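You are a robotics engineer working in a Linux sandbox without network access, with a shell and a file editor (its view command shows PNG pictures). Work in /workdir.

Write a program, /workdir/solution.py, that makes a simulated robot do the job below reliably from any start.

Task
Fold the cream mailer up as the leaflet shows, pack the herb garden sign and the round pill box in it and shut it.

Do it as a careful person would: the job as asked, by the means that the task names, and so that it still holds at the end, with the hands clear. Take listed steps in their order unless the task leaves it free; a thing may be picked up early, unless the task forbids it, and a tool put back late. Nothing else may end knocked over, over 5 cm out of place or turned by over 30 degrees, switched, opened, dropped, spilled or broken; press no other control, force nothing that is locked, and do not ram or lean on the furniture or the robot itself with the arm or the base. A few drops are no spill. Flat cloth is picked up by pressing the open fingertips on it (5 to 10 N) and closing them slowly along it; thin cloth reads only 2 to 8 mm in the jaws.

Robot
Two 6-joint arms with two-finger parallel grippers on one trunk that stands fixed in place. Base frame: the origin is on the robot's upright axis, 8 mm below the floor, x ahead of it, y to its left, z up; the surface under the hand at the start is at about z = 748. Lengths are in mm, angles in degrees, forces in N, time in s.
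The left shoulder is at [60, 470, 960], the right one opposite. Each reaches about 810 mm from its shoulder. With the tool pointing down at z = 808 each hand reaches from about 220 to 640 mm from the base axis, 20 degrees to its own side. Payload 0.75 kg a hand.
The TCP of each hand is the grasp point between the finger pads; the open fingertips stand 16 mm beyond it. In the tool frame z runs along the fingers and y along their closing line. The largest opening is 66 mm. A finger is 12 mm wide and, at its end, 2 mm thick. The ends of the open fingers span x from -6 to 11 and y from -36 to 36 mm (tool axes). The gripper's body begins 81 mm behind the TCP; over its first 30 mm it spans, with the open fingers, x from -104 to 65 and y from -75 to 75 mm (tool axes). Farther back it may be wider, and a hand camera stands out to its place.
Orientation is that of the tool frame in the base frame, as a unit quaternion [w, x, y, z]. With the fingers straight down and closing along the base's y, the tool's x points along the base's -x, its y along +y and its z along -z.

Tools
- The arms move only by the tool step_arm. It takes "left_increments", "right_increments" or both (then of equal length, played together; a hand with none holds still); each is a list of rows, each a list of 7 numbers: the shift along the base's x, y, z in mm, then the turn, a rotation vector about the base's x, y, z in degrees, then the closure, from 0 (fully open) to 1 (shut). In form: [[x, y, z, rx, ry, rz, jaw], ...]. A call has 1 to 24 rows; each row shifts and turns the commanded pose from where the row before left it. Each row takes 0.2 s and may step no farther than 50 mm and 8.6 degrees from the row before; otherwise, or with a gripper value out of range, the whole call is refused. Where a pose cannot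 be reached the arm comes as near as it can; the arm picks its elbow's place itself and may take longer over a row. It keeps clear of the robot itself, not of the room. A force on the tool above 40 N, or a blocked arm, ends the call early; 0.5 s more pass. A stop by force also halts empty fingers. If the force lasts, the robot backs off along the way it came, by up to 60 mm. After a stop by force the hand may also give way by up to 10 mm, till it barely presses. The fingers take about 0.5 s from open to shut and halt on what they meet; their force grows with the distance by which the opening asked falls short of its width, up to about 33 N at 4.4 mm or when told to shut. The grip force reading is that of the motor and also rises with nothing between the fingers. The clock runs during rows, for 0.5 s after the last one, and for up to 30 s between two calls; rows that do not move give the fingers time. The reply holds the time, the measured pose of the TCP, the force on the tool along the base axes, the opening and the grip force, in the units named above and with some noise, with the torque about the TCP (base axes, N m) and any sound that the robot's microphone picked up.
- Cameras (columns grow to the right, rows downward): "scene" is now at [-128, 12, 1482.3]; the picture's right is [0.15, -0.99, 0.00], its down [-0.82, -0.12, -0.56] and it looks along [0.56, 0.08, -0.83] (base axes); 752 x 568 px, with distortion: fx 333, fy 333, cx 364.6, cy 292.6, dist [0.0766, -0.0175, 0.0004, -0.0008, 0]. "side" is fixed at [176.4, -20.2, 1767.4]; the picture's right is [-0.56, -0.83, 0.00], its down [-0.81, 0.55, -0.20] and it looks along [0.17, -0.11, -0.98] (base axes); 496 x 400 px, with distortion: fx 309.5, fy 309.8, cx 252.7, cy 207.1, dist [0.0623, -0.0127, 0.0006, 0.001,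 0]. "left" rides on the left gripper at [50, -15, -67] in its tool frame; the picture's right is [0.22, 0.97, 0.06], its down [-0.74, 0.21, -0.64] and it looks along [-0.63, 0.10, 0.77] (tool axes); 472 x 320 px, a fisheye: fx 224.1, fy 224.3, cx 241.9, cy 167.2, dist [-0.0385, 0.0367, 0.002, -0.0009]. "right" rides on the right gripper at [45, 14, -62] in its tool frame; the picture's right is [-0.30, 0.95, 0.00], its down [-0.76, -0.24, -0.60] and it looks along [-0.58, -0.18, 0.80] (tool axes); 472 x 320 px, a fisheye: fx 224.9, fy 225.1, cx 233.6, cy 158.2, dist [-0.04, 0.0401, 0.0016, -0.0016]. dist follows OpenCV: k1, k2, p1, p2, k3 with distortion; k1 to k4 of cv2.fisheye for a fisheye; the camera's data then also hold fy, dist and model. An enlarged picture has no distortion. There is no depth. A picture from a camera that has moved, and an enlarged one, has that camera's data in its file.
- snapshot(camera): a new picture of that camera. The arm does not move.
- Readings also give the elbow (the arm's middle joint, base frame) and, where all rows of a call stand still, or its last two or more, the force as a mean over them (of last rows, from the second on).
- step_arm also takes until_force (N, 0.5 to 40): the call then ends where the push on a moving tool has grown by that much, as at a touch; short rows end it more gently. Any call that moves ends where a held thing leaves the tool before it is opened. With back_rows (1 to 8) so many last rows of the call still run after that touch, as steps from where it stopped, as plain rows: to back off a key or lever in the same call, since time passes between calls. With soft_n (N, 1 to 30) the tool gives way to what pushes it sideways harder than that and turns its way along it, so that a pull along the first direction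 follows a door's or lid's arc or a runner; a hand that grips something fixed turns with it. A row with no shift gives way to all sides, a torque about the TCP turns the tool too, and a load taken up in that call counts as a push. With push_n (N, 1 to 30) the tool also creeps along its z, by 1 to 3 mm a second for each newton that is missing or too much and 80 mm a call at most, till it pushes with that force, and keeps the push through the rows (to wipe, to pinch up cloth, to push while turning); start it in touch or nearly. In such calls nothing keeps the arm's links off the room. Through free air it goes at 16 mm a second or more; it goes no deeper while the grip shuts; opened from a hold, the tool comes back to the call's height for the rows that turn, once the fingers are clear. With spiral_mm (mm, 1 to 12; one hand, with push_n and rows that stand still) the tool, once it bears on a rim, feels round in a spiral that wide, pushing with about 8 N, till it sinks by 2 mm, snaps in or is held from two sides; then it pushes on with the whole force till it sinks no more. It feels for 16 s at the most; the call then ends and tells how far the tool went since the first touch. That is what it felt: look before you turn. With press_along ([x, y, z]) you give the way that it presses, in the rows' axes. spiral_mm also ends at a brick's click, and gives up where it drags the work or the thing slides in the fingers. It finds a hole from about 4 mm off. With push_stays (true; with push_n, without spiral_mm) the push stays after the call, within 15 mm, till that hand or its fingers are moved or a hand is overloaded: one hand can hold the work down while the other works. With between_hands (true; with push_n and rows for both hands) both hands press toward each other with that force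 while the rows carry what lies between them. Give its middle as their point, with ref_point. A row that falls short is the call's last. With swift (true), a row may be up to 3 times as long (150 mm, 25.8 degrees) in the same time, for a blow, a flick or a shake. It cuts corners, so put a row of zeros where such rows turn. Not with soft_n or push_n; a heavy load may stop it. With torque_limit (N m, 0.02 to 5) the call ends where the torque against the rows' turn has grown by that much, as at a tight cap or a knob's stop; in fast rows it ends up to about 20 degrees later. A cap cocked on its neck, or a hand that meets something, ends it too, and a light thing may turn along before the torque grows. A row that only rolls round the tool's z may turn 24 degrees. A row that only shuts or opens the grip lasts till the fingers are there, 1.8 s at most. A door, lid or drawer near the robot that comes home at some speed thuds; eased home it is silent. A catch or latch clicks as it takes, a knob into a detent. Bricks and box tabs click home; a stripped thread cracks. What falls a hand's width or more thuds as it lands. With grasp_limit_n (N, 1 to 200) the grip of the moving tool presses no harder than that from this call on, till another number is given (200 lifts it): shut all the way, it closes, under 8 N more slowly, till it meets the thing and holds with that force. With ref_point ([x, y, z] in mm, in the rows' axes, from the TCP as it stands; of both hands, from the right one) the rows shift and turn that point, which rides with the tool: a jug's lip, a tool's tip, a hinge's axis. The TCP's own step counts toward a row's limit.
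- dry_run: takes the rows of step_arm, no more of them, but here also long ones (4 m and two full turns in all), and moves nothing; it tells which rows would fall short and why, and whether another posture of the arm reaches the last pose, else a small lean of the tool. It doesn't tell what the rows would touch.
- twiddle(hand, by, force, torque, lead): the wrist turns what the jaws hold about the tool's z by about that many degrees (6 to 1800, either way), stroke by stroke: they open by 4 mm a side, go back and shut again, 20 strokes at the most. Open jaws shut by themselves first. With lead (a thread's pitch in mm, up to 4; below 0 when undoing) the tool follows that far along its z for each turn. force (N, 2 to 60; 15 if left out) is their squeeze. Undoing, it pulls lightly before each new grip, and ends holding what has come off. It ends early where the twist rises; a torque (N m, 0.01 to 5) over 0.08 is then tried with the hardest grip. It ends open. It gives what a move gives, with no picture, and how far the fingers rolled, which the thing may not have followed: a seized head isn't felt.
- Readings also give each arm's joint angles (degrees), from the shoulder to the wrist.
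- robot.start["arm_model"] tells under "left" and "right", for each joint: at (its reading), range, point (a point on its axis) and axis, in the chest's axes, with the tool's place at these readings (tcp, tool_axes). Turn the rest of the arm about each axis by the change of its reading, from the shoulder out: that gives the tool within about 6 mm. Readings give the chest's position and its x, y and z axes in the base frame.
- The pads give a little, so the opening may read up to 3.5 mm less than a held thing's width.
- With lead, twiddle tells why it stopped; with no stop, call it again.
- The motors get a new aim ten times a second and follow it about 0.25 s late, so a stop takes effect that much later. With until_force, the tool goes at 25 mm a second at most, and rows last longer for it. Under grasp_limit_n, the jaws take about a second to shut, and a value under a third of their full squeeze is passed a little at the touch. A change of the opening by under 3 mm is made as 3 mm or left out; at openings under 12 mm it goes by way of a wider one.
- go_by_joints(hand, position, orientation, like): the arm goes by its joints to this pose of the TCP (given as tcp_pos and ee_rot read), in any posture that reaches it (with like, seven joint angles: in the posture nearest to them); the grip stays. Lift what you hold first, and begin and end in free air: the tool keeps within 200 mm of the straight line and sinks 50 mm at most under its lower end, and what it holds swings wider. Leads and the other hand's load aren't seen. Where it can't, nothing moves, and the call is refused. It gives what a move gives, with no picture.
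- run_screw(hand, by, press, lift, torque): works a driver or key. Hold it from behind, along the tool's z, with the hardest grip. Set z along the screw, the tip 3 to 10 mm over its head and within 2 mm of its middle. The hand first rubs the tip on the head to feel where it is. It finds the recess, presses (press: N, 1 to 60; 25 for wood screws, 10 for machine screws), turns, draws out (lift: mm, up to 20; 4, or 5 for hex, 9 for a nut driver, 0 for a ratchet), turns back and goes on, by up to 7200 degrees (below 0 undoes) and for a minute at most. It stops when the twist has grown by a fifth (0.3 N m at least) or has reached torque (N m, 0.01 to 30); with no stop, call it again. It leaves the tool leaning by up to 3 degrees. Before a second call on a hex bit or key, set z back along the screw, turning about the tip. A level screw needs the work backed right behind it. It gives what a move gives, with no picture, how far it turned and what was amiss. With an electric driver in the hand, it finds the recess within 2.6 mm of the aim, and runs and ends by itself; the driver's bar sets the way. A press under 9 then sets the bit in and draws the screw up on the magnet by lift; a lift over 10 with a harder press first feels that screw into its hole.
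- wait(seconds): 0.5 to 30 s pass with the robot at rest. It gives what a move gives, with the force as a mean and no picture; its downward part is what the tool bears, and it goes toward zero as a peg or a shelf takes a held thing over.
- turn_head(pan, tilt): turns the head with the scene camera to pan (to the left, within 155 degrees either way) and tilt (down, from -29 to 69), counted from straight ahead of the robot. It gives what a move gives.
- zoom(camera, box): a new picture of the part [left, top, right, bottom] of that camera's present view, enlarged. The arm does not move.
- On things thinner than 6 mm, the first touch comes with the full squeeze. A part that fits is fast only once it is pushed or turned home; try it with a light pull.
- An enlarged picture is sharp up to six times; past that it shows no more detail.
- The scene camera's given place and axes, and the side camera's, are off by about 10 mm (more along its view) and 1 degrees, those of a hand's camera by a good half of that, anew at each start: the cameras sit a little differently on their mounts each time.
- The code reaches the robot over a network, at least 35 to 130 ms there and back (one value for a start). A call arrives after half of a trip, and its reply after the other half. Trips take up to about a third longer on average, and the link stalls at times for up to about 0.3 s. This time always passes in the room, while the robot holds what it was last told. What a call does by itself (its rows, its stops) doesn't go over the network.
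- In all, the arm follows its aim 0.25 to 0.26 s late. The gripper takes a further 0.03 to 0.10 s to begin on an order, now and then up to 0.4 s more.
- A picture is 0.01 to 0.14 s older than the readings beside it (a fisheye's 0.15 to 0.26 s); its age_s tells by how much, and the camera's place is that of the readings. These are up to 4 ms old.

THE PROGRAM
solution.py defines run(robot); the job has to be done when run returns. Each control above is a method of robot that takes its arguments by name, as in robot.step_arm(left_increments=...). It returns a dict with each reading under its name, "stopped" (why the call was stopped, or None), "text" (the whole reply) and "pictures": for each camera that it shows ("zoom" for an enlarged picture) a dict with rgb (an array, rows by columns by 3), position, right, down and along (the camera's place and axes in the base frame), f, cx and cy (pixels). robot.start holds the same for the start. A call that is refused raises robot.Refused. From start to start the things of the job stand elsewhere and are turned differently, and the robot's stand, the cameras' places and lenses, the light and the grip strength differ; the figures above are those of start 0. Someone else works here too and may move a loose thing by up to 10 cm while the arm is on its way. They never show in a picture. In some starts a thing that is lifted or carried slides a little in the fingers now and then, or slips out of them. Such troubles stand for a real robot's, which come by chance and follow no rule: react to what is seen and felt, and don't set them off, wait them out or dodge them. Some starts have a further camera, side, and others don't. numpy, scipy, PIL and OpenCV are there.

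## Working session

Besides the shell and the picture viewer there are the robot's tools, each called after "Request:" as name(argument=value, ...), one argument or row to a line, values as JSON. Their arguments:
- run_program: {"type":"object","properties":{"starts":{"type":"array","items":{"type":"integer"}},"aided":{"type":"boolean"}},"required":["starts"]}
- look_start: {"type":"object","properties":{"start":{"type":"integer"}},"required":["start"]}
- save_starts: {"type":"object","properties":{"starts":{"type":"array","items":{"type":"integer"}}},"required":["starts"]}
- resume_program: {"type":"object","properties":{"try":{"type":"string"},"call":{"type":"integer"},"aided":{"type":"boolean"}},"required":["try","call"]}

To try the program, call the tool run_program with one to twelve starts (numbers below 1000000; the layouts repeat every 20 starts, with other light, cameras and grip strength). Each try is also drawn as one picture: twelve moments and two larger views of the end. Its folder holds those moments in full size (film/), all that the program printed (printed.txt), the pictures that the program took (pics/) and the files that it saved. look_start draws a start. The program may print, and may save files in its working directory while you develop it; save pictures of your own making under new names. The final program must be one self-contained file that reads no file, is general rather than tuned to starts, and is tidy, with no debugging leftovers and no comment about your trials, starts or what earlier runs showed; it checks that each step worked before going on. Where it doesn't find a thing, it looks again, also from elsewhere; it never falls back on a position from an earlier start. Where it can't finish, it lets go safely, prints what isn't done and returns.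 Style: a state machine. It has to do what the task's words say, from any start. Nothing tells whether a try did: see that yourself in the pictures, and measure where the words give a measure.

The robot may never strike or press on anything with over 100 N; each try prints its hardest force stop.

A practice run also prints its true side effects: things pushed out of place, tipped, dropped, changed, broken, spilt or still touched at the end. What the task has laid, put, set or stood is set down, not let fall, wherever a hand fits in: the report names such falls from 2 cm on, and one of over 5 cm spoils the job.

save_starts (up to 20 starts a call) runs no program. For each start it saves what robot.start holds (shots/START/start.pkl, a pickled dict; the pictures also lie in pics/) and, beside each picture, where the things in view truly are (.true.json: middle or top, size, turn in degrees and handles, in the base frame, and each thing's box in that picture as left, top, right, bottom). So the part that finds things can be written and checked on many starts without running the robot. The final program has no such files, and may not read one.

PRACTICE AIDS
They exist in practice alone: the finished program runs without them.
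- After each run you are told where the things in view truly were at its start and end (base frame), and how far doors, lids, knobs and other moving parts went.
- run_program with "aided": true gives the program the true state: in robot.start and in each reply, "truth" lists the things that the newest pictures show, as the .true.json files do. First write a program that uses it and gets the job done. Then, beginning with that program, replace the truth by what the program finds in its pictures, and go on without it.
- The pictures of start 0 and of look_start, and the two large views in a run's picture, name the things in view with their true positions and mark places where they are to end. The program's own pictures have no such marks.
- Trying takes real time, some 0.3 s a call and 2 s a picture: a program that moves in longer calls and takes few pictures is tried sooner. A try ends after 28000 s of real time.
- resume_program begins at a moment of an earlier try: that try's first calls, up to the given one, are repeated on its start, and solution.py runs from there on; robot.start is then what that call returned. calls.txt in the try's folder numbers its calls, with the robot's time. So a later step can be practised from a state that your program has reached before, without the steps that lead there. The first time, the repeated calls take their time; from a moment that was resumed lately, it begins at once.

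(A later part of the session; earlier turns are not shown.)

```bash
cd /workdir && wc -l src/*.py && cat src/job.py src/main.py
```

```text
  109 src/arm.py
  125 src/carry.py
  111 src/core.py
   83 src/dev.py
  480 src/fold.py
   66 src/geom.py
  425 src/job.py
   22 src/main.py
  162 src/model.py
  138 src/rig.py
   99 src/survey.py
   97 src/things.py
  208 src/vision.py
 2125 total


# ----------------------------------------------------------------------------
# The job. Each state looks, does what is left of its step, checks it and names
# the next state; after a trouble the hands let go and the state begins anew.
# ----------------------------------------------------------------------------

# Where the hands pass low over the table, in the mailer's frame.
ROOM_FOR_LID = np.array([(200, -250, 0), (262, -250, 0), (262, -70, 0), (150, -125, 0)])
ROOM_FOR_WALLS = np.array([(x, s * y, 0) for x, y in ((-150, 100), (-120, 225), (-38, 335), (12, 335), (110, 185), (135, 130))
                           for s in (1, -1)])
# The right fingertips' place over the table, and the hand's lean, for looking round with the hands' cameras.
LOOKOUTS = (((330, -330, 170), (180, 22, 0)), ((330, -300, 170), (0, 12, 170)), ((400, -180, 170), (90, 5, 90)))


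def side_panels(hand):
    return ["%s %s" % (hand.name, panel) for panel in ("outer", "top", "inner")]


class Job:
    def __init__(self, rig):
        self.rig, self.mailer = rig, Mailer(WORK_PLACE)
        self.hands = self.left, self.right = [Hand(rig, self.mailer, name) for name in HANDS]
        self.items = [Item("herb garden sign", 79, 46, 6), Item("round pill box", 51, 51, 25.5)]
        self.eyes = self.table = None
        self.creased, self.locked = set(), set()

    # Looking

    def look(self, *changed):
        """Find the mailer again, and how far these creases are folded now."""
        mailer = self.mailer
        origin, yaw, angles = mailer.origin, mailer.yaw, dict(mailer.angles)
        for span, enough in ((20, 0.4), (140, 0.3)):
            seen = np.vstack(mailer.corners() + [mailer.to_room([(130, 0, 210), (0, -160, 100), (0, 160, 100)])])
            share = track(self.eyes.view(seen, span), mailer, changed, span)
            self.rig.compare(changed, share)
            if share > enough:
                return [mailer.angles[name] for name in changed]
            mailer.origin, mailer.yaw = origin, yaw
            mailer.angles.update(angles)
        raise Trouble("the mailer is not seen well")

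    def check(self, crease, least, *others):
        if self.look(crease, *others)[0] < least:
            raise Trouble("the crease of the %s panel stands at only %.0f degrees" % (crease, self.mailer.angles[crease]))

    def repeat(self, move, crease, least):
        """A fingertip may slip off the edge that it lifts, so it gets several goes."""
        for _ in range(3):
            if self.look(crease)[0] >= least:
                return
            move(*self.hands)
        self.check(crease, least)

    def both_to(self, point, way):
        table = EZ * self.mailer.origin[2]
        self.rig.move({hand.name: [hand.about(table).at(point, lean(*way), OPEN)] * 2 for hand in self.hands}, 40)

    def views(self):
        """Pictures of the table: the head's, and then, as long as more are wanted, the hands'."""
        self.both_to((290, -400, 240), (90, 10, 90))
        self.eyes = self.eyes or Eyes(self.rig)
        yield self.eyes.view(WORK_AREA)
        for lookout in LOOKOUTS:
            self.hands_home()
            self.both_to(*lookout)
            yield from [self.eyes.from_hand(hand.arm) for hand in self.hands]

    def spots(self, item, picture, places):
        """Find an item in a picture; where only a part of it shows, a hand takes a closer look."""
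        known = item.origin
        if item.find(picture, places, 0.86):
            return True
        if not item.find(picture, places, 0.66) or depth_in(self.table.top, item.origin) < -60:
            return False
        if known is not None and np.linalg.norm(item.origin - known) < 12:
            return True
        hand = self.hand_for(item)
        self.hands_home()
        return look_closer(self.eyes, hand, item, best_grasp(hand, item, self.table), [130, 90])

    def find_items(self):
        missing = [item for item in self.items if not item.packed]
        if not missing:
            return
        places = level_grid((170, -540), (660, 540), self.mailer.origin[2]).reshape(-1, 3)
        for picture in self.views():
            self.table = self.table or Table(picture, self.mailer)
            for item in list(missing):
< truncated lines 181-186 >
...         item.origin = None
            if not missing:
                break
        self.hands_home()
        if missing:
            raise Trouble("the %s is not to be seen" % missing[0].name)

    # Moving

    def hands_home(self):
        self.rig.move({hand.name: hand.way_home(100) for hand in self.hands}, 40)

    def free(self, hand):
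        """Let go of the card, or put a held item back where it lay, and draw the hand back."""
        hand.arm.aim = hand.arm.pose
        if hand.load and holds(hand, hand.load[0]):
            hand.home(100)
            set_aside(hand, *hand.load)
        release(hand, 20)
        hand.home(max(100, hand.tip()[2] + 50))
        for _ in range(2):
            hand.go(*hand.way_home(), free=True)

    def let_go(self):
        busy = sorted(self.hands, key=lambda hand: np.linalg.norm(hand.arm.push))
        for hand in busy * 3:
            if hand in busy:
                with suppress(Trouble):
                    self.free(hand)
                    busy.remove(hand)

    def hand_for(self, item):
        return self.left if item.origin[1] > -10 else self.right

    def way_to(self, x, y, yaw):
        """Places for the mailer from here to there, each drawn back as far as it has to be from the leaflet."""
        mailer, way = self.mailer, []
        outline = mailer.to_own(np.vstack(mailer.corners()))
        if mailer.angles["back"] < 30:
            outline = np.vstack([outline, (273, 0, 0)])
        for x, y, yaw in np.linspace((*mailer.origin[:2], mailer.yaw), (x, y, yaw), 9):
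            place = Mailer((x, y, mailer.origin[2]), yaw)
            while way and place.origin[0] > x - 80 and self.table.clearance(place.to_room(outline)) < 18:
                place.origin[0] -= 4
            way.append((place.origin, yaw))
        return way

    def wall_place(self):
        """Where the walls are folded: far enough out for a fingertip to stand on the table before the front wall."""
        x = next((x for x in range(392, 412, 4) if min(depth_in(self.table.top, (x - 135, y)) for y in (-15, 30)) > 0), 412)
        return x, -30, 0

    def clear_away(self, areas):
        """Set the items aside that lie in these areas. Tells whether there was one."""
        def room_at(point):
            return -max(depth_in(area, point) for area in areas)

        in_the_way = [item for item in self.items if not item.packed and min(map(room_at, item.outline())) < 8]
        for item in in_the_way:
            hand = self.hand_for(item)
            R = take(self.eyes, hand, item, self.table)
            outline = (item.outline() - item.origin)[::3]
            other, = (thing.origin for thing in self.items if thing is not item)

            def cost(spot):
                room = min(min(room_at(spot + corner), depth_in(self.table.top, spot + corner)) for corner in outline)
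                room = min(room, np.linalg.norm(spot - other) - 90, self.table.clearance(spot[None]) - 70)
                return 20 * (max(0, 25 - room) + awkwardness(hand, spot, R, self.table)) + np.linalg.norm(spot - item.origin)

            spots = [vec(x, y * SIDE[hand.name], self.mailer.origin[2]) for x in range(280, 560, 15) for y in range(200, 480, 15)]
            spot = min(spots, key=cost)
            self.rig.note('aside', spot, cost(spot))
            set_aside(hand, item, R, spot)
            hand.home(100)
        return bool(in_the_way)

    def bring_to(self, goal, room=(), slack=1):
        """Slide the mailer to a place, with the items out of its way and out of the room that the hands need."""
        mailer = self.mailer
        for _ in range(6):
            self.find_items()
            self.look()
            way, (x, y, _) = self.way_to(*goal), self.wall_place()
            card = mailer.to_own(np.vstack(mailer.corners()))
            areas = [Mailer(*place).to_room(card[card[:, 2] < 25]) for place in way]
            if len(self.locked) < 2:
                areas += [ROOM_FOR_WALLS + (x, y, 0)] + [Mailer(*way[-1]).to_room(area) for area in room]
            if self.clear_away([hull(area) for area in areas]):
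                continue
            if np.linalg.norm(way[-1][0] - mailer.origin) < 12 * slack and abs(way[-1][1] - mailer.yaw) < 4 * slack:
                return
            if self.locked:
                haul(self.right, way)
            else:
                slide(self.hands, way, self.table)
        raise Trouble("the mailer does not slide to its place")

    def make_room(self):
        """See that the mailer is still about at its place, and that no item has come to lie in the hands' way."""
        self.bring_to(self.wall_place(), slack=2)

    # States

    def survey(self):
        mailer = self.mailer
        for picture in self.views():
            mailer.origin, mailer.yaw = WORK_PLACE, 0.0
            search_mailer(picture, mailer, 240, 180, 12)
            search_mailer(picture, mailer, 16, 6, 4)
            fit_mailer(picture, mailer)
            if fit_camera(picture, mailer) > 150:
                break
        else:
            raise Trouble("the flat mailer is not to be seen")
        self.hands_home()
        picture = self.eyes.view(np.vstack(mailer.corners()), 30)
        track(picture, mailer, (), 40)
        fit_camera(picture, mailer)
        self.eyes.scene.p, self.eyes.scene.R = picture.p, picture.R
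        calibrate(self.rig, self.eyes, mailer)
        self.hands_home()
        corners = np.vstack(mailer.corners())
        self.look()
        if abs(np.vstack(mailer.corners()) - corners).max() > 4:
            raise Trouble("the mailer was moved while the arms were calibrated on it")
        return self.back_wall

    def back_wall(self):
        left, right = self.hands
        self.look("back")
        self.bring_to((355, -20, -15), [ROOM_FOR_LID])
        if self.look("back")[0] < 25:
            hold_for_lid(left)
            self.repeat(start_back_wall, "back", 6)
            raise_back_wall(right)
            self.check("back", 25)
        set_back_wall(left, right)
        left.home()
        self.check("back", 62)
        return self.front_wall

    def front_wall(self):
        left, right = self.hands
        self.look("front")
        self.bring_to(self.wall_place())
        if self.look("front")[0] < 7:
            hold_for_front(left)
            self.repeat(start_front_wall, "front", 7)
        raise_front_wall(left, right)
        left.home()
        self.check("front", 62)
        return self.ears

    def ears(self):
        self.make_room()
        for hand, holder in (self.hands[::-1], self.hands):
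            ears = ["%s %s ear" % (hand.name, wall) for wall in ("back", "front")]
            if min(self.look(*ears)) > 78:
                continue
            holder.press(0, -118, lean(90, 40, 90))
            self.look()
            for wall, ear in zip(("back", "front"), ears):
                if self.mailer.angles[ear] < 78:
                    fold_ear(hand, wall)
                    self.check(ear, 78)
            self.hands_home()
        return self.right_side

    def is_rolled(self, hand):
        """A side wall stands upright by itself only when its tabs are in their slots."""
        outer, top, inner = side_panels(hand)
        self.mailer.angles.update({outer: 90, top: 80, inner: 100, hand.name + " front ear": 89, hand.name + " back ear": 89})
        self.look()
        if shows_table_beside(self.eyes.view(self.mailer.origin, 160), self.mailer, SIDE[hand.name]):
            return True
        self.look(outer, top, inner)
        return False

    def crease_side(self, hand, holder):
        outer, top, inner = side_panels(hand)
        angles = self.mailer.angles
        if angles[outer] < 25:
            if angles[inner] + angles[top] + 2 * angles[outer] < 10:
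                start_side(hand, holder)
                self.look(outer, inner)
                if angles[inner] + angles[top] + 2 * angles[outer] < 10:
                    raise Trouble("the %s side flap still lies flat" % hand.name)
            raise_side(hand)
            self.check(outer, 25, inner)
        crease_top(hand)
        self.check(outer, 15, top)
        if angles[top] + angles[inner] < 42:
            raise Trouble("the crease on top of the %s side wall has not given" % hand.name)
        self.creased.add(hand.name)

    def stand_walls_up(self, holder):
        """Pull the front and back walls upright by their ears, but not past it, where they would jam the inner wall."""
        self.look("front", "back")
        press_ears(holder)
        drawn = 0.0
        for _ in range(2):
            walls = self.look("front", "back")
            if 86 < min(walls) and max(walls) < 90.8:
                break
            drawn = np.clip(drawn + 2 * (88.3 - np.mean(walls)), -8, 14)
            holder.go(*[on_ears(holder, 92, np.clip(13 + drawn / 2, 11, 16), drawn=drawn)] * 3)
            self.rig.note('ears', drawn, holder.tip(), holder.arm.force, holder.arm.width)

    def side_wall(self, hand, holder):
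        """Till one side is locked, the other hand keeps the front and back walls upright. Without a click, a wall is pressed home twice."""
        rolled = hand.name in self.creased and self.is_rolled(hand)
        self.make_room()
        if self.locked:
            holder.go(holder.at((-30, -150, 120), ACROSS))
            press_ridge(holder)
        if hand.name not in self.creased:
            if not self.locked:
                hold_floor(holder)
            self.look(*side_panels(hand)[::2])
            self.crease_side(hand, holder)
            if not self.locked:
                leave_box(holder)
        if not self.locked:
            self.stand_walls_up(holder)
        if min(self.look("front", "back")) < 82:
            raise Trouble("the front and back walls do not stand upright")
        del self.rig.heard[:]
        if rolled:
            hand.go(hand.at((-30, -150, 120), ACROSS))
        else:
            roll_side(hand)
        if "click" not in self.rig.heard:
            press_ridge(hand, 25)
        self.rig.note(self.rig.heard)
        leave_box(hand)
        if self.locked:
            leave_box(holder)
        else:
            holder.go(holder.here(), holder.here((0, -20, 40)))
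            holder.home()
        if not self.is_rolled(hand) or not (rolled or "click" in self.rig.heard):
            raise Trouble("the %s side wall's tabs have not clicked home" % hand.name)
        self.locked.add(hand.name)

    def right_side(self):
        self.side_wall(self.right, self.left)
        return self.left_side

    def left_side(self):
        if "left" not in self.locked:
            self.side_wall(self.left, self.right)
        seat_walls(self.hands)
        self.hands_home()
        return self.pack

    def pack(self):
        for item in self.items:
            if item.on_its_way and not item.packed:
                self.look()
                enter_box(self.right, 0, OPEN)
                item.packed = lies_in_box(self.eyes, self.right, item)
                leave_box(self.right)
        self.make_room()
        for item in self.items:
            if item.packed:
                continue
            hand = self.hand_for(item)
            take(self.eyes, hand, item, self.table)
            hand.home(100)
            check_hold(hand, item)
            item.on_its_way = True
            self.look()
            others = [(hand.mirror @ self.mailer.to_own(other.origin))[1] for other in self.items if other.packed]
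            y = 31 if others and others[0] < 0 else -31
            put_in_box(self.eyes, hand, item, y, CARD + ITEM_HEIGHT * any(abs(other - y) < 42 for other in others))
            item.packed = lies_in_box(self.eyes, hand, item)
            leave_box(hand)
            if not item.packed:
                raise Trouble("the %s is not seen in the box" % item.name)
        return self.flaps

    def flaps(self):
        self.make_room()
        if self.look("tuck")[0] < 50:
            hold_front(self.left, -22, 45)
            self.look()
            fold_tuck(self.right)
            leave_front(self.left)
            self.check("tuck", 50)
        for hand, holder in (self.hands[::-1], self.hands):
            if self.look(hand.name + " wing")[0] < 84:
                hold_front(holder, 40, 32)
                self.look()
                fold_wing(hand)
                leave_front(holder)
                self.check(hand.name + " wing", 84)
        return self.shut

    def is_shut(self):
        """Look at the box from both sides. If it is not shut, see how its lid stands."""
        self.mailer.angles.update({"lid": 90, "tuck": 90})
        track(self.eyes.view(np.vstack(self.mailer.corners()), 100), self.mailer, (), 100)
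        self.rig.move({hand.name: [hand.at((-10, -165, 120), lean(90, 20, 90), OPEN)] * 2 for hand in self.hands})
        pictures = [self.eyes.from_hand(hand.arm) for hand in self.hands]
        self.hands_home()
        shut = [shows_shut(picture, self.mailer) for picture in pictures]
        self.rig.note('shut', [picture.debug for picture in pictures])
        if any(shut):
            return True
        self.mailer.angles["tuck"] = 60
        search_crease(pictures, self.mailer, "lid")
        return False

    def shut(self):
        angles = self.mailer.angles
        self.hands_home()
        self.look(*(("lid", "tuck") if angles["lid"] < 35 else ()))
        if angles["lid"] < 66:
            hold_side(self.left)
            self.look()
            lid = bend_tuck(self.right)
            if lid < 36 and (self.look("lid", "tuck")[0] < lid - 10 or angles["tuck"] < 68):
                angles.update({"lid": 0, "tuck": 60})
                raise Trouble("the lid and its tuck flap do not follow the fingers")
            tuck_in(self.right, lid)
            self.left.go(self.left.here(), self.left.here((0, -20, 20)), *self.left.way_home()[2:])
        pressed = press_lid(self.right)
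        if not self.is_shut() or not pressed:
            raise Trouble("the lid is not shut")
        return None


STEPS = {"survey": "find the flat mailer", "back_wall": "fold the back wall up", "front_wall": "fold the front wall up",
         "ears": "fold the four ears in", "right_side": "roll the right side wall", "left_side": "roll the left side wall",
         "pack": "pack the sign and the pill box", "flaps": "fold the lid's wings and tuck flap", "shut": "shut the lid"}
TRIES_PER_STATE = 5


def run(robot):
    job = Job(Rig(robot))
    state, troubles = job.survey, 0
    while state and troubles < TRIES_PER_STATE:
        try:
            state, troubles = state(), 0
        except Trouble as trouble:
            print("Could not %s: %s." % (STEPS[state.__name__], trouble))
            job.let_go()
            troubles += 1
    if state:
        print("Not done: %s." % "; ".join(list(STEPS.values())[list(STEPS).index(state.__name__):]))
    else:
        print("The mailer is folded, packed and shut.")
```

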